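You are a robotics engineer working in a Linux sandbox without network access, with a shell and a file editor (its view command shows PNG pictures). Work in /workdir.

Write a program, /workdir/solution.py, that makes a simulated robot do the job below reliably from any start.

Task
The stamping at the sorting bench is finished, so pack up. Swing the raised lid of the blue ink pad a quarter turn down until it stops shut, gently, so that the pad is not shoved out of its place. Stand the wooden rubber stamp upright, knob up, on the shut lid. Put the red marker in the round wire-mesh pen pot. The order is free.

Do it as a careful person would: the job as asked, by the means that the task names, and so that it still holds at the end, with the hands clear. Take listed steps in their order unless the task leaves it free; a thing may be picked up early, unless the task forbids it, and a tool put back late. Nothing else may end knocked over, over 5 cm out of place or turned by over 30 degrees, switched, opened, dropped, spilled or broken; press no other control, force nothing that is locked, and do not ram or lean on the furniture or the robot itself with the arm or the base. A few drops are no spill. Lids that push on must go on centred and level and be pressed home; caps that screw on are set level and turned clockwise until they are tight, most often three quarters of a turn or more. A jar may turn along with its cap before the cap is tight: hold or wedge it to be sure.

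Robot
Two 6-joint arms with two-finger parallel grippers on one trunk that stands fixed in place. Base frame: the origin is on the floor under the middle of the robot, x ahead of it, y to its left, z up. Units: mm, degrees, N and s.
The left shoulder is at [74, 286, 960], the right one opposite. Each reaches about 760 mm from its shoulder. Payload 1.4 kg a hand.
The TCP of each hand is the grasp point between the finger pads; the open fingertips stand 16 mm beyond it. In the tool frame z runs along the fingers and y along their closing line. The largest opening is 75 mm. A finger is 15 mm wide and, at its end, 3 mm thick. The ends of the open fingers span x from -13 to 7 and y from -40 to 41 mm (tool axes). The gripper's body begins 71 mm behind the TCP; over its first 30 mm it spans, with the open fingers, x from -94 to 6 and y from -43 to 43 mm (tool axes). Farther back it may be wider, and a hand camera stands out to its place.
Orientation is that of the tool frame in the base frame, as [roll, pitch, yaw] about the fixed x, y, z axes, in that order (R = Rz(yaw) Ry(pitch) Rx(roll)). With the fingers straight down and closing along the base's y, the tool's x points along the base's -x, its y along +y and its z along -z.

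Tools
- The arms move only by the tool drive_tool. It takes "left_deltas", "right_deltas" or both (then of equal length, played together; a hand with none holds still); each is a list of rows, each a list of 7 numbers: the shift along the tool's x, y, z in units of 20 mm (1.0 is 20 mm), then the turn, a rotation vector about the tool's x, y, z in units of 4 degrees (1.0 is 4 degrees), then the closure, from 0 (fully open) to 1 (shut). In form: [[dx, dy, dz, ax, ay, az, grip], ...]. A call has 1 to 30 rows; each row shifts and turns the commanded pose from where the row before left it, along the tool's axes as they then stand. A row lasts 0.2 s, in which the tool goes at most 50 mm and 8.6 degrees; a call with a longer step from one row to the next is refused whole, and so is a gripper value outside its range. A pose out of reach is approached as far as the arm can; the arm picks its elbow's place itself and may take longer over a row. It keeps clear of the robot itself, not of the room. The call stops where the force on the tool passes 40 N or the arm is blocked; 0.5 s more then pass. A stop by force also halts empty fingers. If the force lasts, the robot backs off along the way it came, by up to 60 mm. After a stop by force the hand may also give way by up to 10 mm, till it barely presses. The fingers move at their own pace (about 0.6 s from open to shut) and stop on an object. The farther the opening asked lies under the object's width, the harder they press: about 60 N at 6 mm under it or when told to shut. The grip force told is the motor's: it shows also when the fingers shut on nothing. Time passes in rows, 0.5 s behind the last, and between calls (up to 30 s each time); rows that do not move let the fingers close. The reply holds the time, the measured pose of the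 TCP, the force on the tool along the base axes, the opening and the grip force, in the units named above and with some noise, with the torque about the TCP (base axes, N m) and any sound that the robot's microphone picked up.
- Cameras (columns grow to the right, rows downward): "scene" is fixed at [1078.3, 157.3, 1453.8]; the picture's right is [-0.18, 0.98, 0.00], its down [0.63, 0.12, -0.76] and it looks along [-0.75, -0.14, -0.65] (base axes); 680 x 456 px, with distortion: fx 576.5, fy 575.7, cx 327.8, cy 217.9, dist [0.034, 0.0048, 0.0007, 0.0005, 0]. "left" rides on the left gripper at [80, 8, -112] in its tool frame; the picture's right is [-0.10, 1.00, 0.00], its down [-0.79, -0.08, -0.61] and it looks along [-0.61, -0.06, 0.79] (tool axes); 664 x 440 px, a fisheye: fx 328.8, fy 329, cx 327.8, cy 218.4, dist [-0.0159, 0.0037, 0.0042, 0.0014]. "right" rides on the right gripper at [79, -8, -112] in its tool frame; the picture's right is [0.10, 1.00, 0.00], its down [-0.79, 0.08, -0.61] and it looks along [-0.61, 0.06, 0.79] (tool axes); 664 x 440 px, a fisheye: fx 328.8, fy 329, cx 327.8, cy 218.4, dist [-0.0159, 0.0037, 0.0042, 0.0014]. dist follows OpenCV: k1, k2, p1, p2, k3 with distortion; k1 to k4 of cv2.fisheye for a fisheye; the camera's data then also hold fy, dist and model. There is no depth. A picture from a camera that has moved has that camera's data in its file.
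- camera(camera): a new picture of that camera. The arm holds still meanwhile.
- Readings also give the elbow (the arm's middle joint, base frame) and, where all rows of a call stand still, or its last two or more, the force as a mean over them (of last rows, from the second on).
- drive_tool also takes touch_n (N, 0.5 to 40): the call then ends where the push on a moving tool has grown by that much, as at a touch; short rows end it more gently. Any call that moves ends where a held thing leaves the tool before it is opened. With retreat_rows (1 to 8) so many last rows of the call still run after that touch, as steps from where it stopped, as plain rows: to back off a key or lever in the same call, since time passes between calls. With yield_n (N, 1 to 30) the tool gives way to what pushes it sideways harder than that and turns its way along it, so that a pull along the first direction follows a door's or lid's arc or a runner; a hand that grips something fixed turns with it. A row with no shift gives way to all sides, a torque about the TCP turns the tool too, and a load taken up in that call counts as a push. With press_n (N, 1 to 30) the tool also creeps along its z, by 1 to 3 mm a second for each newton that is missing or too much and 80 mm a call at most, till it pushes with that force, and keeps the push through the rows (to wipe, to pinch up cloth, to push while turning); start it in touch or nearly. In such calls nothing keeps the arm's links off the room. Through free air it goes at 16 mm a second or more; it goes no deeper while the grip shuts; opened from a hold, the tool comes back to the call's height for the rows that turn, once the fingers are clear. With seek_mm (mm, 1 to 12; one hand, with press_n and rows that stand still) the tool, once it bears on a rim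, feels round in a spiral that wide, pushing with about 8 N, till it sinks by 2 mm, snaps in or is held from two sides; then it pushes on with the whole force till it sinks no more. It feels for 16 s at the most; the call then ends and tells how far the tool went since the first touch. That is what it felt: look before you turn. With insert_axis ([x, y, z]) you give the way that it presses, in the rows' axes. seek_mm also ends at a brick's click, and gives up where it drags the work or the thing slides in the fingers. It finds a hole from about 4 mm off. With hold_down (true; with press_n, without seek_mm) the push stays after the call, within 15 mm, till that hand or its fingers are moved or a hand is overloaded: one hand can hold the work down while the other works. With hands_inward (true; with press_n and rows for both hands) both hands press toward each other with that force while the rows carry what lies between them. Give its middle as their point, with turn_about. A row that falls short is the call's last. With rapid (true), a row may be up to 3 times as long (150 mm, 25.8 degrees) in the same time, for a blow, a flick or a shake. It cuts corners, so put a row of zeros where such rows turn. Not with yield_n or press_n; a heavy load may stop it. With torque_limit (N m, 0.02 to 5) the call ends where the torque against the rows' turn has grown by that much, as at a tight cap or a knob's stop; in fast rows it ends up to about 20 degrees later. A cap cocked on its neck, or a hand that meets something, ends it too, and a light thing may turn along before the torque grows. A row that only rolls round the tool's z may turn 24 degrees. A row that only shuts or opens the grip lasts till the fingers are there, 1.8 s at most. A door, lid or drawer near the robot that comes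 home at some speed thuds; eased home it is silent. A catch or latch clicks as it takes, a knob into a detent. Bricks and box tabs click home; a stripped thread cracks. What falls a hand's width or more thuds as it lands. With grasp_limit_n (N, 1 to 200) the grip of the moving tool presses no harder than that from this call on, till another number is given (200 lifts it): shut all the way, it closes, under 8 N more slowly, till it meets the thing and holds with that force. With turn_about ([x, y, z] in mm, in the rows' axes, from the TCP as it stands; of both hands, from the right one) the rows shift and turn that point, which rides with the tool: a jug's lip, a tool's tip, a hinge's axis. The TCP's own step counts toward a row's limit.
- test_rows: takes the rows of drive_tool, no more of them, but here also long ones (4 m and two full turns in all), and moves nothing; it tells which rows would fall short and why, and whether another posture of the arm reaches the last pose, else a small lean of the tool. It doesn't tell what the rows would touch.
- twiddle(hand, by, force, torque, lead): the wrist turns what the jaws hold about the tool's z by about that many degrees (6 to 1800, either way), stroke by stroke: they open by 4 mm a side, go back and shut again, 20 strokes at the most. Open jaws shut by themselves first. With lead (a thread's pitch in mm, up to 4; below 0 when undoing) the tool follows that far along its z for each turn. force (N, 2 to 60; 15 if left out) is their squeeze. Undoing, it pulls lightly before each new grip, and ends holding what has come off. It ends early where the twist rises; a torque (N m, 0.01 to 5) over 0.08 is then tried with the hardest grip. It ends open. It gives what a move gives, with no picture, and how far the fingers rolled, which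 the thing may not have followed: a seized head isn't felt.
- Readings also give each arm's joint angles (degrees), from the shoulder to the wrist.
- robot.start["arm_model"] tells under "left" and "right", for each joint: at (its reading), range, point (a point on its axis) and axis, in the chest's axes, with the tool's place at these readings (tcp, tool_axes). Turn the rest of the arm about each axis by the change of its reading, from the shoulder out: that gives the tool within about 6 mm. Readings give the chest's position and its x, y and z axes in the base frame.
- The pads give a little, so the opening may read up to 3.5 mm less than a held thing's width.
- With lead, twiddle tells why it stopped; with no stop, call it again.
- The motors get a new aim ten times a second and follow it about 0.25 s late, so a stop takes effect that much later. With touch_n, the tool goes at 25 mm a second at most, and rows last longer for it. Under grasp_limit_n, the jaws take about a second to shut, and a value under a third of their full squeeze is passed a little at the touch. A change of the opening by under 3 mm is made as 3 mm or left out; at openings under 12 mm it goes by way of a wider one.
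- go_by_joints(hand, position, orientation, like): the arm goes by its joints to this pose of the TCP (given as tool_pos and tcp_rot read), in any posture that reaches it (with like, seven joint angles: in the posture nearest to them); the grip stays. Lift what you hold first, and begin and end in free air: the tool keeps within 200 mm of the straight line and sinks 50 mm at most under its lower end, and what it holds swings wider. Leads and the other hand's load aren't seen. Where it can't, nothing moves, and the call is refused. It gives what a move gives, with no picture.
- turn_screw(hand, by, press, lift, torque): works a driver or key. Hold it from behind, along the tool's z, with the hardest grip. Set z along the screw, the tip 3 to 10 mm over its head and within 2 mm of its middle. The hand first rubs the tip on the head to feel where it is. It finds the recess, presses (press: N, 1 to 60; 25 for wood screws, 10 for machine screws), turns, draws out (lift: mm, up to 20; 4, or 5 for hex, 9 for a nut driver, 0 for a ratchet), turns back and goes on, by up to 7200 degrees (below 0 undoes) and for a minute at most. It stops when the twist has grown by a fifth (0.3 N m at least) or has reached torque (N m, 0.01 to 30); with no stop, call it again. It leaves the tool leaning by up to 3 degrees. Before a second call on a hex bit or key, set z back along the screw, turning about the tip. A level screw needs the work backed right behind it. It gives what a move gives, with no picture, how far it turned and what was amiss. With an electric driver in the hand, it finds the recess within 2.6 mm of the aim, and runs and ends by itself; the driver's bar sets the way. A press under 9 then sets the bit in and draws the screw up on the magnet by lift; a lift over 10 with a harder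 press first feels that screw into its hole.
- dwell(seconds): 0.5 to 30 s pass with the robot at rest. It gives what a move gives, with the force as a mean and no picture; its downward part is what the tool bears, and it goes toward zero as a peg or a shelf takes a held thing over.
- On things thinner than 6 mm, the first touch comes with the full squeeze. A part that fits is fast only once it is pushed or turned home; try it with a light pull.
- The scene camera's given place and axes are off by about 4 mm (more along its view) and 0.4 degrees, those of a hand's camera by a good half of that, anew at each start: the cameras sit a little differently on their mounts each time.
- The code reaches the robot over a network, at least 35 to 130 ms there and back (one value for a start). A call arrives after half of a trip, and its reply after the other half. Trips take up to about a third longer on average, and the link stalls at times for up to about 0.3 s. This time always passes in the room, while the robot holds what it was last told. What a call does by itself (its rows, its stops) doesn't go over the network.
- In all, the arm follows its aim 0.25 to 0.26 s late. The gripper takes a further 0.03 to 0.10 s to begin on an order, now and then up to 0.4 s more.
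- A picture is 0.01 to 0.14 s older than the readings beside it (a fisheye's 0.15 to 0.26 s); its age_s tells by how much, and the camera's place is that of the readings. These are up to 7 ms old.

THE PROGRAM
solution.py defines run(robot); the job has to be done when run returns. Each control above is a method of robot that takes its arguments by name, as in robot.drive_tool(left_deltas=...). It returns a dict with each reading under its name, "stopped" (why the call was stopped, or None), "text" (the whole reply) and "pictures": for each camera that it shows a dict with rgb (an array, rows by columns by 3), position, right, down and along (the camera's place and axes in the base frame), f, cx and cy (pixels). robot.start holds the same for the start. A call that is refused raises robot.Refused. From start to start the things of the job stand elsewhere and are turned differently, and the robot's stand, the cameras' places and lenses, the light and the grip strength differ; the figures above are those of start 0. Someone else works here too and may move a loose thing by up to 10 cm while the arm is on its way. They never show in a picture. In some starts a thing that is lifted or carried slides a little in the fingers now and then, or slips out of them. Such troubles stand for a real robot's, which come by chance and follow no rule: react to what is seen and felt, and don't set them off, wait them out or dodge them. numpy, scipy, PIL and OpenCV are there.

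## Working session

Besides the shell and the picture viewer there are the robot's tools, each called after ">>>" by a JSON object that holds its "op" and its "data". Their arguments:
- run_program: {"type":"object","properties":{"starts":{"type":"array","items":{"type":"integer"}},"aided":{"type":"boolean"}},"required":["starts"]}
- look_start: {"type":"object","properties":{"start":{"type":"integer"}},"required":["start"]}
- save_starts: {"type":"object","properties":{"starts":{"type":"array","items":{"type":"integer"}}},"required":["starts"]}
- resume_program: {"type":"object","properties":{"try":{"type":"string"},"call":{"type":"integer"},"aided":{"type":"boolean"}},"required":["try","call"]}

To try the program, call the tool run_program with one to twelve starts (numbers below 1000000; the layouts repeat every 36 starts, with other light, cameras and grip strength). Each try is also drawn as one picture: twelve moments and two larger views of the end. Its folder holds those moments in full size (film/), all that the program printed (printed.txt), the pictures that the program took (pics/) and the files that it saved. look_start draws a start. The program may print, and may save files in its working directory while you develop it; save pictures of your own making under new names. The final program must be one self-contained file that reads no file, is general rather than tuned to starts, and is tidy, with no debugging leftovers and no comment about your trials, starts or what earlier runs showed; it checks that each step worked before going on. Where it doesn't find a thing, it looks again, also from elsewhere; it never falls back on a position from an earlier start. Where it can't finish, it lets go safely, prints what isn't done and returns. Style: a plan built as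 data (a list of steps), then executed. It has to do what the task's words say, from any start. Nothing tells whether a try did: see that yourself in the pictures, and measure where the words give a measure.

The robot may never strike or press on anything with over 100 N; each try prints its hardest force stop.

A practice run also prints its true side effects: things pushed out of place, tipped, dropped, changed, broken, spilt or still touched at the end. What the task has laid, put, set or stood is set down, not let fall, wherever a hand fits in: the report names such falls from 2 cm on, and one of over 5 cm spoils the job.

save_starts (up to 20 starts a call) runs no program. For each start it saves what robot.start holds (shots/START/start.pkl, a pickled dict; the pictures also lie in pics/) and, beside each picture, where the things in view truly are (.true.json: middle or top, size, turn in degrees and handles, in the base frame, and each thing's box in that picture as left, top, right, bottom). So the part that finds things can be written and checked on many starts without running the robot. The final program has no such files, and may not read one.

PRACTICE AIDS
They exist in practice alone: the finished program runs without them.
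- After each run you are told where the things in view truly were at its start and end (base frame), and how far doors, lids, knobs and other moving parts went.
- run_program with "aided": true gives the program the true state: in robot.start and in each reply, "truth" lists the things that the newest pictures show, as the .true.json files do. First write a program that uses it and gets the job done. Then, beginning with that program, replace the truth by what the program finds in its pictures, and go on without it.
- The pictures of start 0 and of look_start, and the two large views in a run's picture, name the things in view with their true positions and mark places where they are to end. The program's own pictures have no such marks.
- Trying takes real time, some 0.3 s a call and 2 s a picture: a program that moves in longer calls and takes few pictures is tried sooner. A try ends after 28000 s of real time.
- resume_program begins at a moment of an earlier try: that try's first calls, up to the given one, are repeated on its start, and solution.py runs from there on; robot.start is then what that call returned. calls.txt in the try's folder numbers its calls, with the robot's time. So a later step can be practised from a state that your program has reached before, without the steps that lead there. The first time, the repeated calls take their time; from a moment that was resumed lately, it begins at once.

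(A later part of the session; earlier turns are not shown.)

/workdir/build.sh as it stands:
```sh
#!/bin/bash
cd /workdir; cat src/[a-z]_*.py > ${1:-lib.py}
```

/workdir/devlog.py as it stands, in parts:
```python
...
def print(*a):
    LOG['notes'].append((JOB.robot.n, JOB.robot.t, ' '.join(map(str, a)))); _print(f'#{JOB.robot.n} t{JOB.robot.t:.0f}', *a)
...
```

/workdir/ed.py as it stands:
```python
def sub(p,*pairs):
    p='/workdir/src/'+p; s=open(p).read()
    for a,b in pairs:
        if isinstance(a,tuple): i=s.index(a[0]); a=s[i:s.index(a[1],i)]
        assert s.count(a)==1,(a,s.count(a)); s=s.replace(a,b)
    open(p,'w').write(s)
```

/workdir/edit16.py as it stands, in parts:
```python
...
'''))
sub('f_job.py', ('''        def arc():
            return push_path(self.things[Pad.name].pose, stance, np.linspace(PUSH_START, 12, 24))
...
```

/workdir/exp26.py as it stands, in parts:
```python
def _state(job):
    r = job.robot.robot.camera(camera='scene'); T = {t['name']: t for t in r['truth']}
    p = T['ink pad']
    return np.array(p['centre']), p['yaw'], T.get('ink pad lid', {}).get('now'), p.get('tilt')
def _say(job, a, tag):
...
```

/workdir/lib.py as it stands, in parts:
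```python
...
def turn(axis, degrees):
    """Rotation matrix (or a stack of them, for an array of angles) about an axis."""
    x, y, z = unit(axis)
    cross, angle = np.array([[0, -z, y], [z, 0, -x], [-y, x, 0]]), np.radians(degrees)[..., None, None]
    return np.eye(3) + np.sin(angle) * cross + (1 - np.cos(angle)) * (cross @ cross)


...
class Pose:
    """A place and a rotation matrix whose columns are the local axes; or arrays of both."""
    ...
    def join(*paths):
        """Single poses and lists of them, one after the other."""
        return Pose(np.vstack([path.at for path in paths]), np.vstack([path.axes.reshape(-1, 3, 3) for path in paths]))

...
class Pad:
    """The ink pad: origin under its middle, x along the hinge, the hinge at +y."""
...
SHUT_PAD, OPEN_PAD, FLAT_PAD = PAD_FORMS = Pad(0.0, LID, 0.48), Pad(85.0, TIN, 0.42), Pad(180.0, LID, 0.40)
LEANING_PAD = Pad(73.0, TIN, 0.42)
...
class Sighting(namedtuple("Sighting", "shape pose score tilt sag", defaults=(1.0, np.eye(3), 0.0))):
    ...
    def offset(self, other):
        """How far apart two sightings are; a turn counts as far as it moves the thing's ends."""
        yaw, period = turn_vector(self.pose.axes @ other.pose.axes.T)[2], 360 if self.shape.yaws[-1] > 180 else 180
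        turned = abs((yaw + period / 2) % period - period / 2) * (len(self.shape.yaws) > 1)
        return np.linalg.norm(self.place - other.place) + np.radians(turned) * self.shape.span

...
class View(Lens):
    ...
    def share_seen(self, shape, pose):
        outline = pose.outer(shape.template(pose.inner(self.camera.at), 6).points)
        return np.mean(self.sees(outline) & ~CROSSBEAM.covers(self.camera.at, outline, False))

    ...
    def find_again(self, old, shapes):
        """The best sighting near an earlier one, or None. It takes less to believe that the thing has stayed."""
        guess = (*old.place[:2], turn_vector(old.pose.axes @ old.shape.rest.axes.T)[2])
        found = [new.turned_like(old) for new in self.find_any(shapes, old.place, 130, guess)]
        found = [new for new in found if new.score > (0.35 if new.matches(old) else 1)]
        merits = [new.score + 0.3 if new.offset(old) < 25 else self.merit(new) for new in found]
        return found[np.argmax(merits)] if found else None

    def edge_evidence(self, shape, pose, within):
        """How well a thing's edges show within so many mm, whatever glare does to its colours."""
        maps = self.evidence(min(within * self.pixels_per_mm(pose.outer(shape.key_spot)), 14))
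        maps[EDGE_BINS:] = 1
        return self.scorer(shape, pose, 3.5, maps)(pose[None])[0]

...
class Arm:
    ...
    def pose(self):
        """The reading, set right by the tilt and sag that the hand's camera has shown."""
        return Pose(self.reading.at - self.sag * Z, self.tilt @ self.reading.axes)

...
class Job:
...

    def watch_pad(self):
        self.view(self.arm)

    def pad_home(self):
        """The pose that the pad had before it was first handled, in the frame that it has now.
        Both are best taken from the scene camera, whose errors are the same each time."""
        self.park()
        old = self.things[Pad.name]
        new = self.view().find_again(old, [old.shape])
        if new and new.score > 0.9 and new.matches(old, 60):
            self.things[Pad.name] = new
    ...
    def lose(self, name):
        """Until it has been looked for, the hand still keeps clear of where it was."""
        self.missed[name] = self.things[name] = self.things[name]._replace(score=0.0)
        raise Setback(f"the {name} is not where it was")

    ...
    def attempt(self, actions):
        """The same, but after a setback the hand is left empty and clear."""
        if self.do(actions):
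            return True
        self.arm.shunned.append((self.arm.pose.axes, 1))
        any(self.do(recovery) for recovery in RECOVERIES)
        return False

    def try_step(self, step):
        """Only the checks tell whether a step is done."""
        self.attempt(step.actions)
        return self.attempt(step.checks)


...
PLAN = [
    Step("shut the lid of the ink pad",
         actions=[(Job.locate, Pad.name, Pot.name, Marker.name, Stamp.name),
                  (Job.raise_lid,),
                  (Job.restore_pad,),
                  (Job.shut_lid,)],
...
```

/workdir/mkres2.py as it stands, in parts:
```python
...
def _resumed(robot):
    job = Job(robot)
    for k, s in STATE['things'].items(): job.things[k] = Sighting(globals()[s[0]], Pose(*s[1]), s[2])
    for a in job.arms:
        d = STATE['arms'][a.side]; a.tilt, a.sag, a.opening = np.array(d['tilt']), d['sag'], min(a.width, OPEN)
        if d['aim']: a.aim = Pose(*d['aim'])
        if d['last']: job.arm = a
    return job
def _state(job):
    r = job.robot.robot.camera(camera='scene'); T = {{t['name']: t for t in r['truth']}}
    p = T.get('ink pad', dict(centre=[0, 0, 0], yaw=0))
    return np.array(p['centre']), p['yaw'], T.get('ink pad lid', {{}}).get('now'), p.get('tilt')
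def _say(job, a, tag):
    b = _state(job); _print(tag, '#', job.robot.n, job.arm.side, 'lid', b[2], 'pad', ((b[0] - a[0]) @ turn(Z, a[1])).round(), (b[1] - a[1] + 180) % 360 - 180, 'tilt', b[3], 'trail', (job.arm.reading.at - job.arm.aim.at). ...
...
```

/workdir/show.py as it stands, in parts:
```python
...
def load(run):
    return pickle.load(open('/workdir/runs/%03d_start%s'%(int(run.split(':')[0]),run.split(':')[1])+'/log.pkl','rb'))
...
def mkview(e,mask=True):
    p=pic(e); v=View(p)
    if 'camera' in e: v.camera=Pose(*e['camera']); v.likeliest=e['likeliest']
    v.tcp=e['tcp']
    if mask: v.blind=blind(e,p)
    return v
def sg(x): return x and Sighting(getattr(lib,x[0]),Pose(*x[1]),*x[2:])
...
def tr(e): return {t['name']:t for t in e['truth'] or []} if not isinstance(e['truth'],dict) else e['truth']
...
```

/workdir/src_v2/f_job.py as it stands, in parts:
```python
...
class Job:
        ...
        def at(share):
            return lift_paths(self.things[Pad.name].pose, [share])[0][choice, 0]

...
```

```bash
cd /workdir; export OMP_NUM_THREADS=1 OPENBLAS_NUM_THREADS=1; ./build.sh; cat > t_watch.py <<'E'
from show import *
import time
def work(st):
    L=load(f'105:{st}'); out=[]
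    for e in L['views']:
        if e['where'][-1:]!=['watch_pad']: continue
        v=mkview(e); old=sg(e['things'][Pad.name]); T=tr(e); p=T.get('ink pad'); lid=T.get('ink pad lid',{}).get('now')
        s=f"{st} n{e['n']} lid {lid} true off {None if not p else np.round(np.array(p['centre'][:2])-old.pose.at[:2])} "
        for sh in (OPEN_PAD,LEANING_PAD,SHUT_PAD):
            o=old._replace(shape=sh); t=time.time(); n=v.find_again(o,[sh])
            s+=f"| sh {v.share_seen(sh,old.pose):.2f} ev {v.edge_evidence(sh,old.pose,4):.2f} "+(f"sc {n.score:.2f} off {n.offset(o):.0f} " if n else 'none ')
        out.append(s)
    return out
from multiprocessing import Pool
for o in Pool(2).map(work,[3098,3101,3103,3105,3107,3109,3111,3116,3118,3122,3124,3130]): print('\n'.join(o))
E
time python t_watch.py
```

```text
3098 n20 lid 85.0 true off [-3.  4.] | sh 0.81 ev 0.79 sc 1.09 off 3 | sh 0.83 ev 0.76 sc 0.81 off 5 | sh 1.00 ev 0.59 none 
3098 n22 lid 80.7 true off [-3.  4.] | sh 0.80 ev 0.69 sc 0.96 off 12 | sh 0.83 ev 0.78 sc 0.90 off 9 | sh 1.00 ev 0.61 sc 1.10 off 180 
3098 n24 lid -0.0 true off [-3.  4.] | sh 0.87 ev 0.51 sc 0.48 off 17 | sh 0.79 ev 0.48 sc 0.48 off 17 | sh 0.98 ev 0.77 sc 1.39 off 7 
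3101 n22 lid 85.0 true off [-5.  2.] | sh 0.83 ev 0.72 sc 1.11 off 4 | sh 0.84 ev 0.65 sc 0.96 off 5 | sh 0.94 ev 0.62 none 
3101 n24 lid 75.1 true off [-5.  2.] | sh 0.86 ev 0.60 sc 1.15 off 4 | sh 0.84 ev 0.71 sc 1.15 off 4 | sh 0.92 ev 0.59 none 
3101 n26 lid -0.0 true off [-5.  2.] | sh 0.93 ev 0.41 sc 0.86 off 16 | sh 0.83 ev 0.41 sc 0.86 off 16 | sh 0.94 ev 0.81 sc 1.74 off 5 
3103 n18 lid 85.0 true off [-2.  0.] | sh 0.80 ev 0.77 sc 1.55 off 2 | sh 0.82 ev 0.66 sc 1.16 off 6 | sh 0.68 ev 0.72 none 
3103 n20 lid -0.0 true off [-2.  0.] | sh 0.96 ev 0.70 sc 1.18 off 5 | sh 0.97 ev 0.69 sc 1.16 off 5 | sh 0.95 ev 0.84 none 
3103 n22 lid -0.0 true off [-2.  0.] | sh 0.85 ev 0.55 none | sh 0.88 ev 0.55 none | sh 0.93 ev 0.85 sc 1.54 off 3 
3105 n20 lid 136.3 true off [-61. -39.] | sh 0.80 ev 0.35 none | sh 0.82 ev 0.36 none | sh 0.74 ev 0.32 none 
3105 n22 lid 132.3 true off [-65. -49.] | sh 0.91 ev 0.26 none | sh 0.93 ev 0.28 none | sh 0.85 ev 0.26 none 
3105 n24 lid 138.5 true off [-77. -67.] | sh 0.85 ev 0.29 none | sh 0.87 ev 0.29 none | sh 0.94 ev 0.30 none 

3109 n26 lid 85.0 true off [4. 0.] | sh 0.88 ev 0.82 sc 1.24 off 1 | sh 0.85 ev 0.77 sc 1.01 off 5 | sh 0.82 ev 0.80 sc 1.01 off 127 
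3109 n28 lid 75.4 true off [4. 0.] | sh 0.92 ev 0.77 sc 1.28 off 3 | sh 0.96 ev 0.83 sc 1.28 off 3 | sh 0.90 ev 0.87 sc 0.37 off 4 
3109 n30 lid -0.0 true off [4. 0.] | sh 0.80 ev 0.54 none | sh 0.82 ev 0.55 none | sh 0.92 ev 0.87 sc 1.95 off 3 
3111 n19 lid 85.0 true off [-10.   7.] | sh 0.87 ev 0.82 sc 1.29 off 3 | sh 0.89 ev 0.76 sc 1.09 off 5 | sh 0.83 ev 0.79 sc 0.37 off 3 
3111 n21 lid 72.7 true off [-10.   7.] | sh 0.95 ev 0.76 sc 1.29 off 4 | sh 0.98 ev 0.88 sc 1.64 off 3 | sh 0.98 ev 0.89 sc 0.44 off 2 
3111 n23 lid -0.0 true off [-10.   7.] | sh 0.85 ev 0.60 none | sh 0.87 ev 0.61 none | sh 0.93 ev 0.84 sc 1.91 off 6 
3116 n18 lid 85.0 true off [-2.  1.] | sh 0.83 ev 0.78 sc 1.64 off 2 | sh 0.84 ev 0.71 sc 1.39 off 7 | sh 0.78 ev 0.77 none 
3116 n20 lid 73.9 true off [-2.  1.] | sh 0.96 ev 0.74 sc 1.46 off 9 | sh 0.99 ev 0.86 sc 1.74 off 1 | sh 1.00 ev 0.88 sc 0.46 off 7 
3116 n22 lid -0.0 true off [-2.  1.] | sh 0.88 ev 0.56 none | sh 0.89 ev 0.57 none | sh 0.95 ev 0.80 sc 1.91 off 3 
3118 n22 lid 85.0 true off [-2. -3.] | sh 0.85 ev 0.79 sc 1.24 off 2 | sh 0.88 ev 0.71 sc 0.87 off 12 | sh 1.00 ev 0.56 none 
3118 n24 lid 82.1 true off [-2. -3.] | sh 0.85 ev 0.73 sc 1.08 off 6 | sh 0.84 ev 0.74 sc 0.92 off 9 | sh 1.00 ev 0.61 none 
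3118 n26 lid -0.0 true off [-2. -3.] | sh 0.97 ev 0.47 sc 1.09 off 250 | sh 0.84 ev 0.45 sc 1.09 off 250 | sh 0.92 ev 0.70 sc 0.83 off 9 
3122 n19 lid 85.0 true off [ 4. -0.] | sh 0.80 ev 0.74 sc 1.37 off 3 | sh 0.82 ev 0.70 sc 0.90 off 9 | sh 0.81 ev 0.65 sc 0.62 off 8 
3122 n21 lid 82.2 true off [ 4. -0.] | sh 0.81 ev 0.70 sc 1.34 off 5 | sh 0.85 ev 0.71 sc 1.23 off 4 | sh 0.92 ev 0.70 none 
3122 n23 lid -0.0 true off [ 4. -0.] | sh 0.85 ev 0.47 none | sh 0.79 ev 0.41 none | sh 0.92 ev 0.79 sc 1.66 off 6 
3124 n20 lid 86.2 true off [-0. -0.] | sh 0.88 ev 0.80 sc 1.06 off 4 | sh 0.88 ev 0.69 sc 0.42 off 6 | sh 0.79 ev 0.63 none 
3124 n22 lid 28.5 true off [-0. -0.] | sh 0.78 ev 0.69 sc 0.60 off 12 | sh 0.89 ev 0.76 sc 0.52 off 16 | sh 0.84 ev 0.72 none 
3124 n24 lid -0.0 true off [-0. -0.] | sh 0.81 ev 0.62 none | sh 0.80 ev 0.64 none | sh 0.95 ev 0.84 sc 1.69 off 2 
3130 n19 lid 85.0 true off [ 2. -3.] | sh 0.80 ev 0.71 sc 1.10 off 3 | sh 0.78 ev 0.68 sc 1.08 off 3 | sh 0.81 ev 0.58 sc 0.62 off 13 
3130 n21 lid 82.4 true off [ 2. -3.] | sh 0.82 ev 0.66 sc 1.33 off 6 | sh 0.86 ev 0.71 sc 1.00 off 3 | sh 0.92 ev 0.60 sc 0.60 off 11 
3130 n23 lid -0.0 true off [ 2. -3.] | sh 0.87 ev 0.40 sc 0.66 off 16 | sh 0.79 ev 0.39 sc 0.66 off 16 | sh 0.90 ev 0.80 sc 1.76 off 6 
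real	2m16.842s
user	4m0.664s
sys	0m2.503s
```

```bash
cd /workdir; export OMP_NUM_THREADS=1 OPENBLAS_NUM_THREADS=1; cat > t_watch2.py <<'E'
from show import *
def work(st):
    L=load(f'105:{st}'); out=[]; rng=np.random.default_rng(st)
    for e in L['views']:
        if e['where'][-1:]!=['watch_pad'] or st==3105: continue
        v=mkview(e); old=sg(e['things'][Pad.name])
        for k in range(8):
            d=rng.uniform(40,100) if k else 0; a=rng.uniform(0,360)
            pose=Pose(old.pose.at+d*turn(Z,a)@X, turn(Z,rng.uniform(-15,15)*(k>0))@old.pose.axes)
            F=(OPEN_PAD,LEANING_PAD,SHUT_PAD)
            out.append((k,d,max(v.edge_evidence(sh,pose,4) for sh in F),min(v.share_seen(sh,pose) for sh in F), max(v.edge_evidence(sh,pose,2) for sh in F)))
    return out
from multiprocessing import Pool
R=np.array([x for o in Pool(2).map(work,[3098,3101,3103,3105,3107,3109,3111,3116,3118,3122,3124,3130]) for x in o])
print('true',np.sort(R[R[:,0]==0,2]).round(2)); print('true2',np.sort(R[R[:,0]==0,4]).round(2))
S=R[(R[:,0]>0)&(R[:,3]>0.55)]; print(len(S),(R[:,0]>0).sum(),np.percentile(S[:,2],[5,25,50,75,90,95,99,100]).round(2),np.percentile(S[:,4],[5,25,50,75,90,95,99,100]).round(2))
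E
time python t_watch2.py; python show.py 105:3105 views "[17,20,22,24]" 
```

```text
true [0.7  0.71 0.71 0.71 0.71 0.72 0.74 0.74 0.76 0.77 0.77 0.78 0.78 0.79
 0.79 0.79 0.8  0.8  0.8  0.81 0.82 0.82 0.84 0.84 0.84 0.85 0.87 0.87
 0.88 0.89]
true2 [0.51 0.53 0.55 0.59 0.59 0.59 0.59 0.6  0.61 0.62 0.62 0.63 0.64 0.65
 0.65 0.67 0.68 0.69 0.71 0.72 0.73 0.73 0.74 0.74 0.74 0.75 0.75 0.77
 0.77 0.85]
168 210 [0.23 0.29 0.33 0.41 0.47 0.5  0.52 0.53] [0.18 0.22 0.26 0.32 0.39 0.4  0.44 0.47]
[17, 20, 22, 24]
real	0m46.944s
user	1m17.501s
sys	0m0.566s
```

View /workdir/v/s.png

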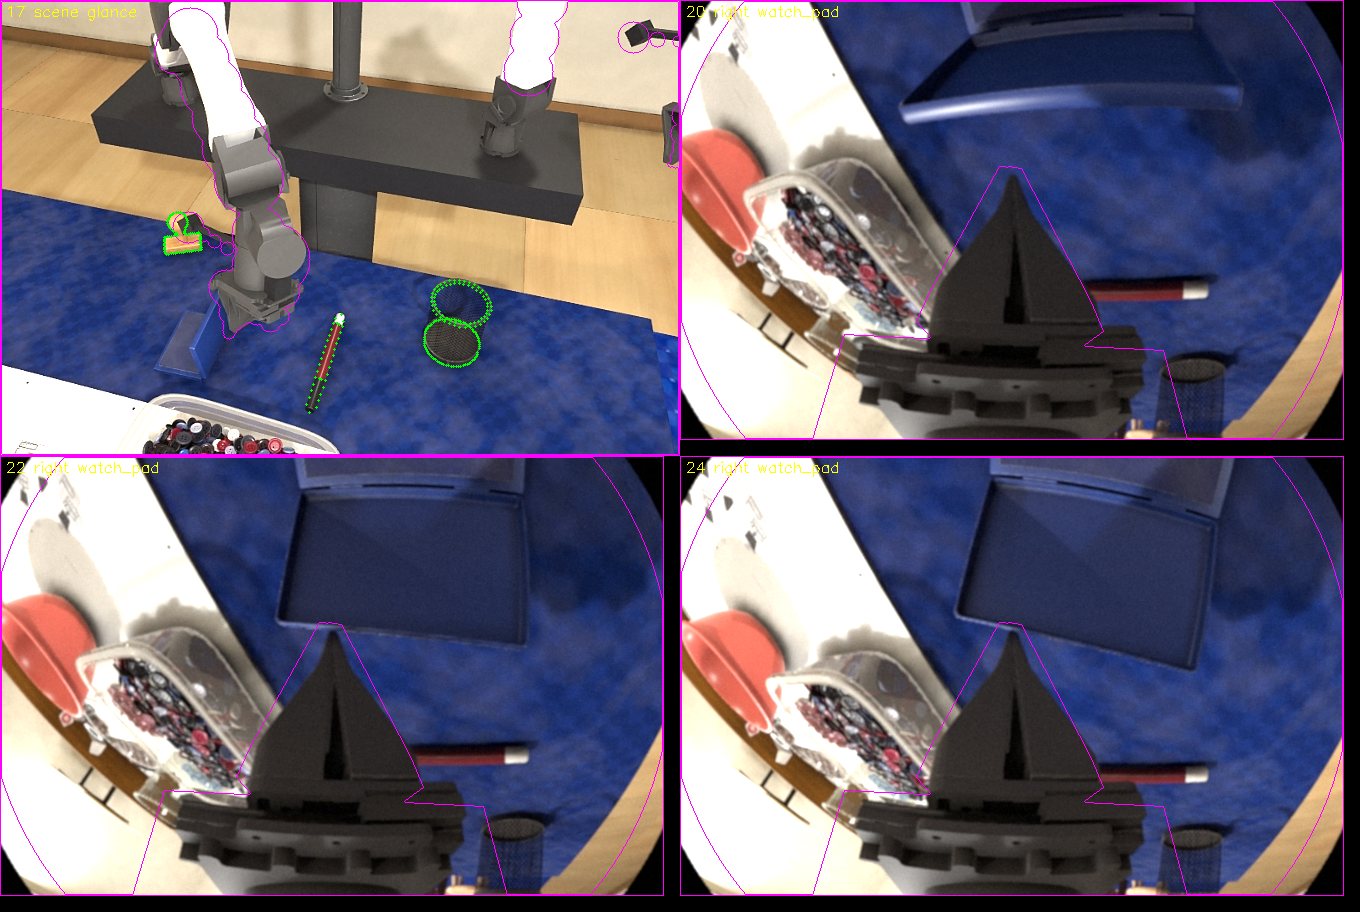

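```bash
cd /workdir; export OMP_NUM_THREADS=1 OPENBLAS_NUM_THREADS=1; python - <<'E'
from ed import sub
sub('f_job.py',('''    def watch_pad(self):
        self.view(self.arm)
''','''    def watch_pad(self):
        """With its lid anywhere on the way down, the pad must still show in its place, or the finger would shove it."""
        view, old = self.view(self.arm), self.things[Pad.name]
        for form in (OPEN_PAD, LEANING_PAD, SHUT_PAD):
            if view.share_seen(form, old.pose) < 0.55 or view.edge_evidence(form, old.pose, 4) > 0.6:
                return
        new = view.find_again(old, [OPEN_PAD, SHUT_PAD])
        if not (new and new.score > 0.8 and new.offset(old) < 25):
            self.lose(Pad.name)
'''))
E
./build.sh; awk 'length>120' lib.py; cat mkres2.py; cat mk.sh; python show.py 105:3105 moves; cat runs/105_start3105/calls.txt | head -40
```

```text
"""mkres.py RUN:START n exp.py... : solution.py that resumes with the beliefs held after call n"""
import subprocess
from show import *
run, n = sys.argv[1], int(sys.argv[2]); L = load(run)
e = [e for e in L['views'] if e['n'] >= n][0]
def lst(x): return x.tolist() if isinstance(x, np.ndarray) else [lst(i) for i in x] if isinstance(x, (list, tuple)) else {k: lst(v) for k, v in x.items()} if isinstance(x, dict) else float(x) if isinstance(x, np.floating) else x
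arms = {}
for side, d in e['arms'].items():
    ms = [m for m in L['moves'] if m['side'] == side and m['n'] <= n]
    arms[side] = dict(tilt=d['tilt'], sag=d['sag'], aim=ms[-1]['aim'] if ms else None, last=bool(ms) and ms[-1]['n'] == n)
src = f'''
STATE = {lst(dict(things=e['things'], arms=arms))!r}
def _resumed(robot):
    job = Job(robot)
    for k, s in STATE['things'].items(): job.things[k] = Sighting(globals()[s[0]], Pose(*s[1]), s[2])
    for a in job.arms:
        d = STATE['arms'][a.side]; a.tilt, a.sag, a.opening = np.array(d['tilt']), d['sag'], min(a.width, OPEN)
        if d['aim']: a.aim = Pose(*d['aim'])
        if d['last']: job.arm = a
    return job
def _state(job):
    r = job.robot.robot.camera(camera='scene'); T = {{t['name']: t for t in r['truth']}}
    p = T.get('ink pad', dict(centre=[0, 0, 0], yaw=0))
    return np.array(p['centre']), p['yaw'], T.get('ink pad lid', {{}}).get('now'), p.get('tilt')
def _say(job, a, tag):
    b = _state(job); _print(tag, '#', job.robot.n, job.arm.side, 'lid', b[2], 'pad', ((b[0] - a[0]) @ turn(Z, a[1])).round(), (b[1] - a[1] + 180) % 360 - 180, 'tilt', b[3], 'trail', (job.arm.reading.at - job.arm.aim.at).round(), 'w', job.arm.width)
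'''
open('v/res.py', 'w').write(src + ''.join(open(f).read() for f in sys.argv[3:]))
subprocess.run(['./mk.sh', 'v/res.py'])
#!/bin/bash
cd /workdir; ./build.sh; cat lib.py devlog.py $1 > solution.py; python -c "import solution"
1 6.4 l 26 do/retire/travel [234.6, 506.4, 1023.9] lag [0.9, -0.3, 3.9] 0.6 F [0, -1, 2] w 75.1  
2 10.1 r 14 do/retire/travel [234.5, -506.2, 1019.5] lag [0.9, 0.7, -0.5] 0.6 F [1, 0, 1] w 75.1  
4 29.8 r 30 shut_lid/face/travel [451.9, -143.3, 901.3] lag [0.1, -2.1, 1.2] 0.6 F [-8, -4, -2] w 75.1  
5 31.6 r 6 shut_lid/face/travel [483.1, -90.9, 885.3] lag [0.0, -2.2, 2.4] 0.6 F [-8, -5, -1] w 75.1  
8 36.8 r 6 shut_lid/face/travel [465.8, -90.4, 859.0] lag [-0.4, -1.2, -5.9] 0.8 F [7, 5, 0] w 75.1  
11 42.0 r 4 shut_lid/travel/grip [464.9, -90.5, 858.7] lag [-1.3, -1.3, -6.2] 0.8 F [1, 0, -2] w 0.0  
12 44.0 r 5 do/shut_lid/travel [488.2, -29.3, 842.9] lag [-0.3, -1.5, 3.6] 0.7 F [-5, -4, 1] w 0.0  
15 49.0 r 5 shut_lid/settle/settle [493.4, -27.0, 793.0] lag [1.4, -0.1, 6.1] 0.9 F [-7, -5, 2] w 0.0  
16 49.8 r 1 shut_lid/settle/settle [491.9, -28.7, 789.0] lag [2.0, -0.0, 4.8] 0.7 F [-7, -7, 1] w 0.0  
19 54.7 r 5 attempt/do/shut_lid [488.6, -44.3, 786.2] lag [-2.4, 0.1, -6.9] 0.7 F [4, 4, -2] w 0.0  
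21 56.8 r 5 attempt/do/shut_lid [490.4, -61.1, 788.8] lag [-1.9, 1.2, -6.5] 0.6 F [5, 3, -1] w 0.0  
23 59.1 r 6 attempt/do/shut_lid [492.0, -83.3, 783.2] lag [-1.9, 0.7, -6.1] 0.6 F [6, 4, -2] w 0.0  
25 62.7 r 12 attempt/do/shut_lid [498.2, -107.4, 761.2] lag [2.4, 2.9, 7.0] 0.9 F [0, 0, 2] w 0.0  
26 63.4 r 1 shut_lid/lower/lower [496.3, -109.6, 756.1] lag [1.1, 2.8, 6.3] 0.8 F [-3, -1, 3] w 0.0  
27 64.2 r 1 shut_lid/lower/lower [496.3, -110.3, 752.7] lag [0.7, 3.0, 5.9] 0.6 F [2, 2, 2] w 0.0  
28 65.0 r 1 shut_lid/lower/lower [497.1, -111.2, 749.2] lag [1.2, 2.6, 5.4] 0.7 F [-6, -4, 3] w 0.0  
29 65.8 r 1 shut_lid/lower/lower [496.0, -111.7, 745.8] lag [0.1, 2.2, 5.0] 0.4 F [-3, -1, 2] w 0.0  
30 66.6 r 1 shut_lid/lower/lower [495.7, -112.0, 742.9] lag [-0.2, 1.9, 5.1] 0.4 F [-2, -1, 1] w 0.0  
31 67.3 r 1 shut_lid/lower/lower [496.6, -112.1, 739.9] lag [0.7, 1.9, 5.2] 0.5 F [-2, 0, 2] w 0.0  
32 69.1 r 6 attempt/do/shut_lid [491.3, -115.5, 784.8] lag [-4.5, -1.4, -9.9] 1.2 F [0, 1, -1] w 0.0  
1 6.4 s drive_tool
2 10.1 s drive_tool
3 10.2 s camera
4 29.8 s drive_tool
5 31.6 s drive_tool
6 31.6 s camera
7 32.7 s camera
8 36.8 s drive_tool
9 36.9 s camera
10 37.9 s camera
11 42.0 s drive_tool
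12 44.0 s drive_tool
13 44.0 s camera
14 45.2 s camera
15 49.0 s drive_tool
16 49.8 s drive_tool
17 49.8 s camera
18 50.9 s camera
19 54.7 s drive_tool
20 54.8 s camera
21 56.8 s drive_tool
22 56.8 s camera
23 59.1 s drive_tool
24 59.1 s camera
25 62.7 s drive_tool
26 63.4 s drive_tool
27 64.2 s drive_tool
28 65.0 s drive_tool
29 65.8 s drive_tool
30 66.6 s drive_tool
31 67.3 s drive_tool
32 69.1 s drive_tool
33 69.1 s camera
```

```bash
cd /workdir; cat > exp28.py <<'E'
def _run(robot):
    job = _resumed(robot); job.forms[Pad.name] = PAD_FORMS
    a = _state(job); _say(job, a, 'begin')
    job.attempt([(Job.watch_pad,)]); _say(job, a, 'after watch')
    job.attempt(PLAN[0].checks); _say(job, a, 'after check')
    for _ in range(3):
        ok = job.try_step(PLAN[0]); _say(job, a, f'try {ok}')
        if ok: break
E
python mkres2.py 105:3105 19 exp28.py
```

```text
(no output)
```

>>> {"op": "resume_program", "data": {"try": "105_start3105", "call": 19, "aided": true}}

```text
start 3105: the program ran to its end; ended at 223 s after 81 calls; force stops 0; side effects: none; picture: runs/106_start3105/film.png
truly, at the start (base frame, mm): ink pad lid middle [495.0, -55.0, 764.0], turned to 85.0 degrees (shut 0.0, open 180.0); rubber stamp middle [314.0, -197.0, 759.0], turned -63.0 degrees; ink pad middle [496.0, -94.0, 726.0], turned 2.0 degrees; red marker middle [465.0, 105.0, 727.0], turned -90.0 degrees; pen pot middle [389.0, 275.0, 769.0], turned 102.0 degrees; marker cap middle [532.0, 105.0, 727.0], turned -90.0 degrees
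truly, at the end (base frame, mm): ink pad lid middle [435.0, -146.0, 733.0], turned to -0.0 degrees (shut 0.0, open 180.0); rubber stamp middle [314.0, -197.0, 759.0], turned -63.0 degrees; ink pad middle [435.0, -146.0, 726.0], turned -9.0 degrees; red marker middle [465.0, 105.0, 727.0], turned -90.0 degrees; pen pot middle [389.0, 275.0, 769.0], turned 102.0 degrees; oblong transfer offcut middle [700.0, -227.0, 725.0], its own corners [[685.0, -202.0, 724.0], [687.0, -254.0, 724.0], [715.0, -253.0, 724.0], [713.0, -201.0, 724.0]], 100% lying open; marker cap middle [532.0, 105.0, 727.0], turned -90.0 degrees; cut-out transfer middle [723.0, -211.0, 725.0], its own corners [[697.0, -186.0, 724.0], [697.0, -235.0, 726.0], [749.0, -217.0, 724.0], [749.0, -204.0, 724.0]], 100% lying open; oblong clear tub middle [699.0, 41.0, 754.0], turned -92.0 degrees; blank grey slip middle [693.0, -443.0, 731.0], its own corners [[681.0, -416.0, 730.0], [684.0, -471.0, 730.0], [705.0, -470.0, 730.0], [702.0, -415.0, 729.0]], 100% lying open
truly, parts that move: ink pad lid turns from 0 (shut) to 180 (open) degrees: 85 at the start, -0 to 180 on the way, -0 at the end; large catalogue cover turns from 0 (shut) to 178 (open) degrees: -0 at the start, -0 to -0 on the way, -0 at the end
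begin # 3 right lid 135.7 pad [0. 0. 0.] 0.0 tilt 0 trail [-3.  0. -7.] w 0.0
#4 t0 setback: the ink pad is not where it was
after watch # 5 right lid 180.0 pad [1. 0. 0.] 0.0 tilt 0 trail [ -3.  -1. -11.] w 0.0
#11 t97 setback: the lid is not seen to be shut
after check # 11 right lid 180.0 pad [1. 0. 0.] 0.0 tilt 0 trail [ 1. -3.  2.] w 74.5
try True # 76 right lid -0.0 pad [ -3. -13.   0.] 0.0 tilt 0 trail [-0.  0.  3.] w 74.8
```

```bash
cd /workdir; ./build.sh solution.py; awk 'length>120' solution.py; python -c "import solution"; cp -r src src_v12; cp solution.py v/solution_107.py; wc solution.py
```

```text
 1808 10966 92264 solution.py
```

>>> {"op": "run_program", "data": {"starts": [148,149,150,151,152,153,154,155,156,157,158,159]}}

```text
start 148: the program ran to its end; ended at 264 s after 158 calls; force stops 0; side effects: none; picture: runs/107_start148/film.png
truly, at the start (base frame, mm): ink pad lid middle [414.0, -189.0, 764.0], turned to 85.0 degrees (shut 0.0, open 180.0); rubber stamp middle [333.0, -266.0, 759.0], turned 80.0 degrees; ink pad middle [433.0, -155.0, 726.0], turned 150.0 degrees; red marker middle [465.0, 55.0, 727.0], turned -90.0 degrees; pen pot middle [484.0, 246.0, 769.0], turned -96.0 degrees; marker cap middle [531.0, 55.0, 727.0], turned -90.0 degrees
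truly, at the end (base frame, mm): ink pad lid middle [433.0, -155.0, 733.0], turned to -0.0 degrees (shut 0.0, open 180.0); rubber stamp middle [434.0, -153.0, 775.0], turned 150.0 degrees; ink pad middle [433.0, -155.0, 726.0], turned 150.0 degrees; red marker middle [477.0, 263.0, 802.0], turned 59.0 degrees; pen pot middle [484.0, 246.0, 769.0], turned -96.0 degrees
truly, parts that move: ink pad lid turns from 0 (shut) to 180 (open) degrees: 85 at the start, -0 to 85 on the way, -0 at the end
All done.

start 149: the program ran to its end; ended at 304 s after 168 calls; force stops 0; side effects: none; picture: runs/107_start149/film.png
truly, at the start (base frame, mm): ink pad lid middle [490.0, -53.0, 764.0], turned to 85.0 degrees (shut 0.0, open 180.0); rubber stamp middle [374.0, -112.0, 759.0], turned 70.0 degrees; ink pad middle [527.0, -40.0, 726.0], turned 109.0 degrees; red marker middle [515.0, 55.0, 727.0], turned -90.0 degrees; pen pot middle [574.0, 161.0, 769.0], turned 133.0 degrees; marker cap middle [581.0, 55.0, 727.0], turned -90.0 degrees
truly, at the end (base frame, mm): ink pad lid middle [553.0, -137.0, 733.0], turned to -0.0 degrees (shut 0.0, open 180.0); rubber stamp middle [553.0, -135.0, 775.0], turned 95.0 degrees; ink pad middle [553.0, -137.0, 726.0], turned 93.0 degrees; red marker middle [575.0, 178.0, 803.0], turned 57.0 degrees; pen pot middle [574.0, 161.0, 769.0], turned 133.0 degrees
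truly, parts that move: ink pad lid turns from 0 (shut) to 180 (open) degrees: 85 at the start, -0 to 85.4 on the way, -0 at the end
setback: the ink pad has been moved
setback: the lid is not seen to be shut
All done.

start 150: the program ran to its end; ended at 279 s after 154 calls; force stops 0; side effects: none; picture: runs/107_start150/film.png
truly, at the start (base frame, mm): ink pad lid middle [494.0, -106.0, 764.0], turned to 85.0 degrees (shut 0.0, open 180.0); rubber stamp middle [410.0, -252.0, 759.0], turned 90.0 degrees; ink pad middle [462.0, -84.0, 726.0], turned -125.0 degrees; red marker middle [465.0, 55.0, 727.0], turned -90.0 degrees; pen pot middle [459.0, 165.0, 769.0], turned -129.0 degrees; marker cap middle [531.0, 55.0, 727.0], turned -90.0 degrees
truly, at the end (base frame, mm): ink pad lid middle [462.0, -84.0, 733.0], turned to -0.0 degrees (shut 0.0, open 180.0); rubber stamp middle [459.0, -81.0, 775.0], turned 56.0 degrees; ink pad middle [462.0, -84.0, 726.0], turned -125.0 degrees; red marker middle [462.0, 167.0, 814.0], turned -82.0 degrees; pen pot middle [459.0, 165.0, 769.0], turned -129.0 degrees
truly, parts that move: ink pad lid turns from 0 (shut) to 180 (open) degrees: 85 at the start, -0 to 85 on the way, -0 at the end; large catalogue cover turns from 0 (shut) to 178 (open) degrees: -0 at the start, -0 to -0 on the way, -0 at the end
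All done.

start 151: the program ran to its end; ended at 267 s after 150 calls; force stops 0; side effects: none; picture: runs/107_start151/film.png
truly, at the start (base frame, mm): ink pad lid middle [457.0, -124.0, 764.0], turned to 85.0 degrees (shut 0.0, open 180.0); rubber stamp middle [328.0, -165.0, 759.0], turned 150.0 degrees; ink pad middle [418.0, -126.0, 726.0], turned -87.0 degrees; red marker middle [465.0, 5.0, 727.0], turned -90.0 degrees; pen pot middle [500.0, 90.0, 769.0], turned 180.0 degrees; marker cap middle [531.0, 5.0, 727.0], turned -90.0 degrees
truly, at the end (base frame, mm): ink pad lid middle [418.0, -126.0, 733.0], turned to -0.0 degrees (shut 0.0, open 180.0); rubber stamp middle [414.0, -130.0, 775.0], turned 125.0 degrees; ink pad middle [418.0, -126.0, 726.0], turned -87.0 degrees; red marker middle [486.0, 66.0, 812.0], turned -117.0 degrees; pen pot middle [500.0, 90.0, 769.0], turned 180.0 degrees
truly, parts that move: ink pad lid turns from 0 (shut) to 180 (open) degrees: 85 at the start, -0 to 85 on the way, -0 at the end
All done.

start 152: the program ran to its end; ended at 271 s after 158 calls; force stops 0; side effects: none; picture: runs/107_start152/film.png
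truly, at the start (base frame, mm): ink pad lid middle [542.0, -171.0, 764.0], turned to 85.0 degrees (shut 0.0, open 180.0); rubber stamp middle [346.0, -276.0, 759.0], turned -171.0 degrees; ink pad middle [528.0, -207.0, 726.0], turned -21.0 degrees; red marker middle [515.0, 55.0, 727.0], turned -90.0 degrees; pen pot middle [380.0, 176.0, 769.0], turned -64.0 degrees; marker cap middle [581.0, 55.0, 727.0], turned -90.0 degrees
truly, at the end (base frame, mm): ink pad lid middle [528.0, -207.0, 733.0], turned to -0.0 degrees (shut 0.0, open 180.0); rubber stamp middle [534.0, -207.0, 775.0], turned 175.0 degrees; ink pad middle [528.0, -207.0, 726.0], turned -21.0 degrees; red marker middle [391.0, 177.0, 814.0], turned 34.0 degrees; pen pot middle [380.0, 176.0, 769.0], turned -63.0 degrees
truly, parts that move: ink pad lid turns from 0 (shut) to 180 (open) degrees: 85 at the start, -0 to 85 on the way, -0 at the end; large catalogue cover turns from 0 (shut) to 178 (open) degrees: -0 at the start, -0 to -0 on the way, -0 at the end
All done.

start 153: the program ran to its end; ended at 268 s after 161 calls; force stops 0; side effects: none; picture: runs/107_start153/film.png
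truly, at the start (base frame, mm): ink pad lid middle [495.0, -55.0, 764.0], turned to 85.0 degrees (shut 0.0, open 180.0); rubber stamp middle [314.0, -197.0, 759.0], turned -63.0 degrees; ink pad middle [496.0, -94.0, 726.0], turned 2.0 degrees; red marker middle [465.0, 105.0, 727.0], turned -90.0 degrees; pen pot middle [389.0, 275.0, 769.0], turned 102.0 degrees; marker cap middle [532.0, 105.0, 727.0], turned -90.0 degrees
truly, at the end (base frame, mm): ink pad lid middle [496.0, -95.0, 733.0], turned to -0.0 degrees (shut 0.0, open 180.0); rubber stamp middle [497.0, -91.0, 775.0], turned 19.0 degrees; ink pad middle [496.0, -95.0, 726.0], turned 2.0 degrees; red marker middle [385.0, 256.0, 803.0], turned 25.0 degrees; pen pot middle [389.0, 275.0, 769.0], turned 102.0 degrees; marker cap middle [405.0, 287.0, 746.0], turned 25.0 degrees
truly, parts that move: ink pad lid turns from 0 (shut) to 180 (open) degrees: 85 at the start, -0 to 85 on the way, -0 at the end
All done.

start 154: the program ran to its end; ended at 269 s after 153 calls; force stops 0; side effects: none; picture: runs/107_start154/film.png
truly, at the start (base frame, mm): ink pad lid middle [557.0, -147.0, 764.0], turned to 85.0 degrees (shut 0.0, open 180.0); rubber stamp middle [438.0, -238.0, 759.0], turned -116.0 degrees; ink pad middle [596.0, -149.0, 726.0], turned 86.0 degrees; red marker middle [614.0, -45.0, 727.0], turned -90.0 degrees; pen pot middle [471.0, 187.0, 769.0], turned 58.0 degrees
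truly, at the end (base frame, mm): ink pad lid middle [598.0, -149.0, 733.0], turned to -0.0 degrees (shut 0.0, open 180.0); rubber stamp middle [599.0, -154.0, 775.0], turned -107.0 degrees; ink pad middle [598.0, -149.0, 726.0], turned 86.0 degrees; red marker middle [472.0, 184.0, 814.0], turned -68.0 degrees; pen pot middle [471.0, 187.0, 769.0], turned 58.0 degrees
truly, parts that move: ink pad lid turns from 0 (shut) to 180 (open) degrees: 85 at the start, -0 to 85 on the way, -0 at the end
All done.

start 155: the program ran to its end; ended at 257 s after 156 calls; force stops 0; side effects: none; picture: runs/107_start155/film.png
truly, at the start (base frame, mm): ink pad lid middle [472.0, -87.0, 764.0], turned to 85.0 degrees (shut 0.0, open 180.0); rubber stamp middle [451.0, -308.0, 759.0], turned 70.0 degrees; ink pad middle [494.0, -119.0, 726.0], turned 34.0 degrees; red marker middle [565.0, 55.0, 727.0], turned -90.0 degrees; pen pot middle [415.0, 285.0, 769.0], turned -61.0 degrees
truly, at the end (base frame, mm): ink pad lid middle [494.0, -119.0, 733.0], turned to -0.0 degrees (shut 0.0, open 180.0); rubber stamp middle [493.0, -122.0, 775.0], turned 49.0 degrees; ink pad middle [494.0, -119.0, 726.0], turned 34.0 degrees; red marker middle [408.0, 302.0, 803.0], turned -24.0 degrees; pen pot middle [415.0, 285.0, 769.0], turned -61.0 degrees; marker cap middle [431.0, 274.0, 746.0], turned -24.0 degrees
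truly, parts that move: ink pad lid turns from 0 (shut) to 180 (open) degrees: 85 at the start, -0 to 85 on the way, -0 at the end; large catalogue cover turns from 0 (shut) to 178 (open) degrees: -0 at the start, -0 to -0 on the way, -0 at the end
All done.

start 156: the program ran to its end; ended at 261 s after 148 calls; force stops 0; side effects: none; picture: runs/107_start156/film.png
truly, at the start (base frame, mm): ink pad lid middle [595.0, -142.0, 764.0], turned to 85.0 degrees (shut 0.0, open 180.0); rubber stamp middle [469.0, -380.0, 759.0], turned -21.0 degrees; ink pad middle [607.0, -105.0, 726.0], turned 161.0 degrees; red marker middle [565.0, 5.0, 727.0], turned -90.0 degrees; pen pot middle [434.0, 108.0, 769.0], turned 10.0 degrees
truly, at the end (base frame, mm): ink pad lid middle [609.0, -104.0, 733.0], turned to -0.0 degrees (shut 0.0, open 180.0); rubber stamp middle [616.0, -103.0, 775.0], turned 12.0 degrees; ink pad middle [609.0, -104.0, 726.0], turned 161.0 degrees; red marker middle [429.0, 132.0, 809.0], turned 50.0 degrees; pen pot middle [434.0, 108.0, 769.0], turned 10.0 degrees
truly, parts that move: ink pad lid turns from 0 (shut) to 180 (open) degrees: 85 at the start, -0 to 85 on the way, -0 at the end; large catalogue cover turns from 0 (shut) to 178 (open) degrees: -0 at the start, -0 to -0 on the way, -0 at the end
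All done.

start 157: the program ran to its end; ended at 249 s after 155 calls; force stops 0; side effects: none; picture: runs/107_start157/film.png
truly, at the start (base frame, mm): ink pad lid middle [202.0, -490.0, 764.0], turned to 85.0 degrees (shut 0.0, open 180.0); rubber stamp middle [139.0, -519.0, 759.0], turned -116.0 degrees; ink pad middle [223.0, -457.0, 726.0], turned 147.0 degrees; red marker middle [403.0, -325.0, 727.0], turned -135.0 degrees; pen pot middle [467.0, -70.0, 769.0], turned 7.0 degrees; marker cap middle [450.0, -372.0, 727.0], turned -135.0 degrees; oblong clear tub middle [523.0, -536.0, 754.0], turned -137.0 degrees
truly, at the end (base frame, mm): ink pad lid middle [223.0, -457.0, 733.0], turned to -0.0 degrees (shut 0.0, open 180.0); rubber stamp middle [223.0, -458.0, 775.0], turned -32.0 degrees; ink pad middle [223.0, -457.0, 726.0], turned 147.0 degrees; red marker middle [443.0, -60.0, 811.0], turned 89.0 degrees; pen pot middle [467.0, -70.0, 769.0], turned 7.0 degrees; oblong transfer offcut middle [334.0, -727.0, 725.0], its own corners [[342.0, -698.0, 724.0], [307.0, -736.0, 724.0], [327.0, -755.0, 724.0], [362.0, -717.0, 724.0]], 100% lying open; cut-out transfer middle [363.0, -731.0, 725.0], its own corners [[361.0, -695.0, 724.0], [327.0, -730.0, 726.0], [376.0, -753.0, 724.0], [385.0, -744.0, 724.0]], 100% lying open; oblong clear tub middle [523.0, -536.0, 754.0], turned -137.0 degrees; pointed transfer offcut middle [336.0, -776.0, 724.0], its own corners [[333.0, -758.0, 724.0], [333.0, -758.0, 724.0], [335.0, -792.0, 724.0], [352.0, -779.0, 724.0]], 100% lying open
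truly, parts that move: ink pad lid turns from 0 (shut) to 180 (open) degrees: 85 at the start, -0 to 85 on the way, -0 at the end; large catalogue cover turns from 0 (shut) to 178 (open) degrees: -0 at the start, -0 to -0 on the way, -0 at the end
All done.

start 158: the program ran to its end; ended at 465 s after 243 calls; force stops 0; side effects: none; picture: runs/107_start158/film.png
truly, at the start (base frame, mm): ink pad lid middle [537.0, -284.0, 764.0], turned to 85.0 degrees (shut 0.0, open 180.0); rubber stamp middle [377.0, -172.0, 759.0], turned 3.0 degrees; ink pad middle [538.0, -245.0, 726.0], turned 179.0 degrees; red marker middle [515.0, 55.0, 727.0], turned -90.0 degrees; pen pot middle [356.0, 122.0, 769.0], turned -130.0 degrees; marker cap middle [581.0, 55.0, 727.0], turned -90.0 degrees
truly, at the end (base frame, mm): ink pad lid middle [584.0, -155.0, 733.0], turned to -0.0 degrees (shut 0.0, open 180.0); rubber stamp middle [584.0, -156.0, 775.0], turned -24.0 degrees; ink pad middle [584.0, -155.0, 726.0], turned 172.0 degrees; red marker middle [362.0, 105.0, 803.0], turned -117.0 degrees; pen pot middle [356.0, 122.0, 769.0], turned -130.0 degrees
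truly, parts that move: ink pad lid turns from 0 (shut) to 180 (open) degrees: 85 at the start, -0 to 180 on the way, -0 at the end; large catalogue cover turns from 0 (shut) to 178 (open) degrees: -0 at the start, -0 to -0 on the way, -0 at the end
setback: the ink pad is not where it was
setback: the lid is not seen to be shut
All done.

start 159: the program ran to its end; ended at 292 s after 168 calls; force stops 0; side effects: none; picture: runs/107_start159/film.png
truly, at the start (base frame, mm): ink pad lid middle [357.0, -416.0, 764.0], turned to 85.0 degrees (shut 0.0, open 180.0); rubber stamp middle [264.0, -460.0, 759.0], turned 74.0 degrees; ink pad middle [353.0, -377.0, 726.0], turned -173.0 degrees; red marker middle [438.0, -290.0, 727.0], turned -135.0 degrees; pen pot middle [499.0, -8.0, 769.0], turned -156.0 degrees; marker cap middle [485.0, -337.0, 727.0], turned -135.0 degrees; oblong clear tub middle [559.0, -501.0, 754.0], turned -137.0 degrees; oblong transfer offcut middle [370.0, -691.0, 725.0], its own corners [[377.0, -663.0, 724.0], [342.0, -701.0, 724.0], [362.0, -720.0, 724.0], [398.0, -682.0, 724.0]], 100% lying open; cut-out transfer middle [398.0, -696.0, 725.0], its own corners [[396.0, -659.0, 724.0], [362.0, -695.0, 726.0], [412.0, -718.0, 724.0], [420.0, -709.0, 724.0]], 100% lying open
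truly, at the end (base frame, mm): ink pad lid middle [353.0, -377.0, 733.0], turned to -0.0 degrees (shut 0.0, open 180.0); rubber stamp middle [352.0, -374.0, 775.0], turned 7.0 degrees; ink pad middle [353.0, -377.0, 726.0], turned -173.0 degrees; red marker middle [483.0, 2.0, 803.0], turned 98.0 degrees; pen pot middle [499.0, -8.0, 769.0], turned -156.0 degrees; oblong transfer offcut middle [370.0, -691.0, 725.0], its own corners [[377.0, -663.0, 724.0], [342.0, -701.0, 724.0], [362.0, -720.0, 724.0], [398.0, -682.0, 724.0]], 100% lying open; cut-out transfer middle [398.0, -696.0, 725.0], its own corners [[396.0, -659.0, 724.0], [362.0, -695.0, 726.0], [412.0, -718.0, 724.0], [420.0, -709.0, 724.0]], 100% lying open; pointed transfer offcut middle [372.0, -740.0, 724.0], its own corners [[368.0, -723.0, 724.0], [368.0, -723.0, 724.0], [371.0, -756.0, 724.0], [388.0, -744.0, 724.0]], 100% lying open; oblong clear tub middle [559.0, -501.0, 754.0], turned -137.0 degrees; blank grey slip middle [212.0, -838.0, 731.0], its own corners [[223.0, -811.0, 730.0], [186.0, -852.0, 730.0], [201.0, -866.0, 730.0], [239.0, -825.0, 729.0]], 100% lying open
truly, parts that move: ink pad lid turns from 0 (shut) to 180 (open) degrees: 85 at the start, -0 to 85 on the way, -0 at the end
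All done.
```

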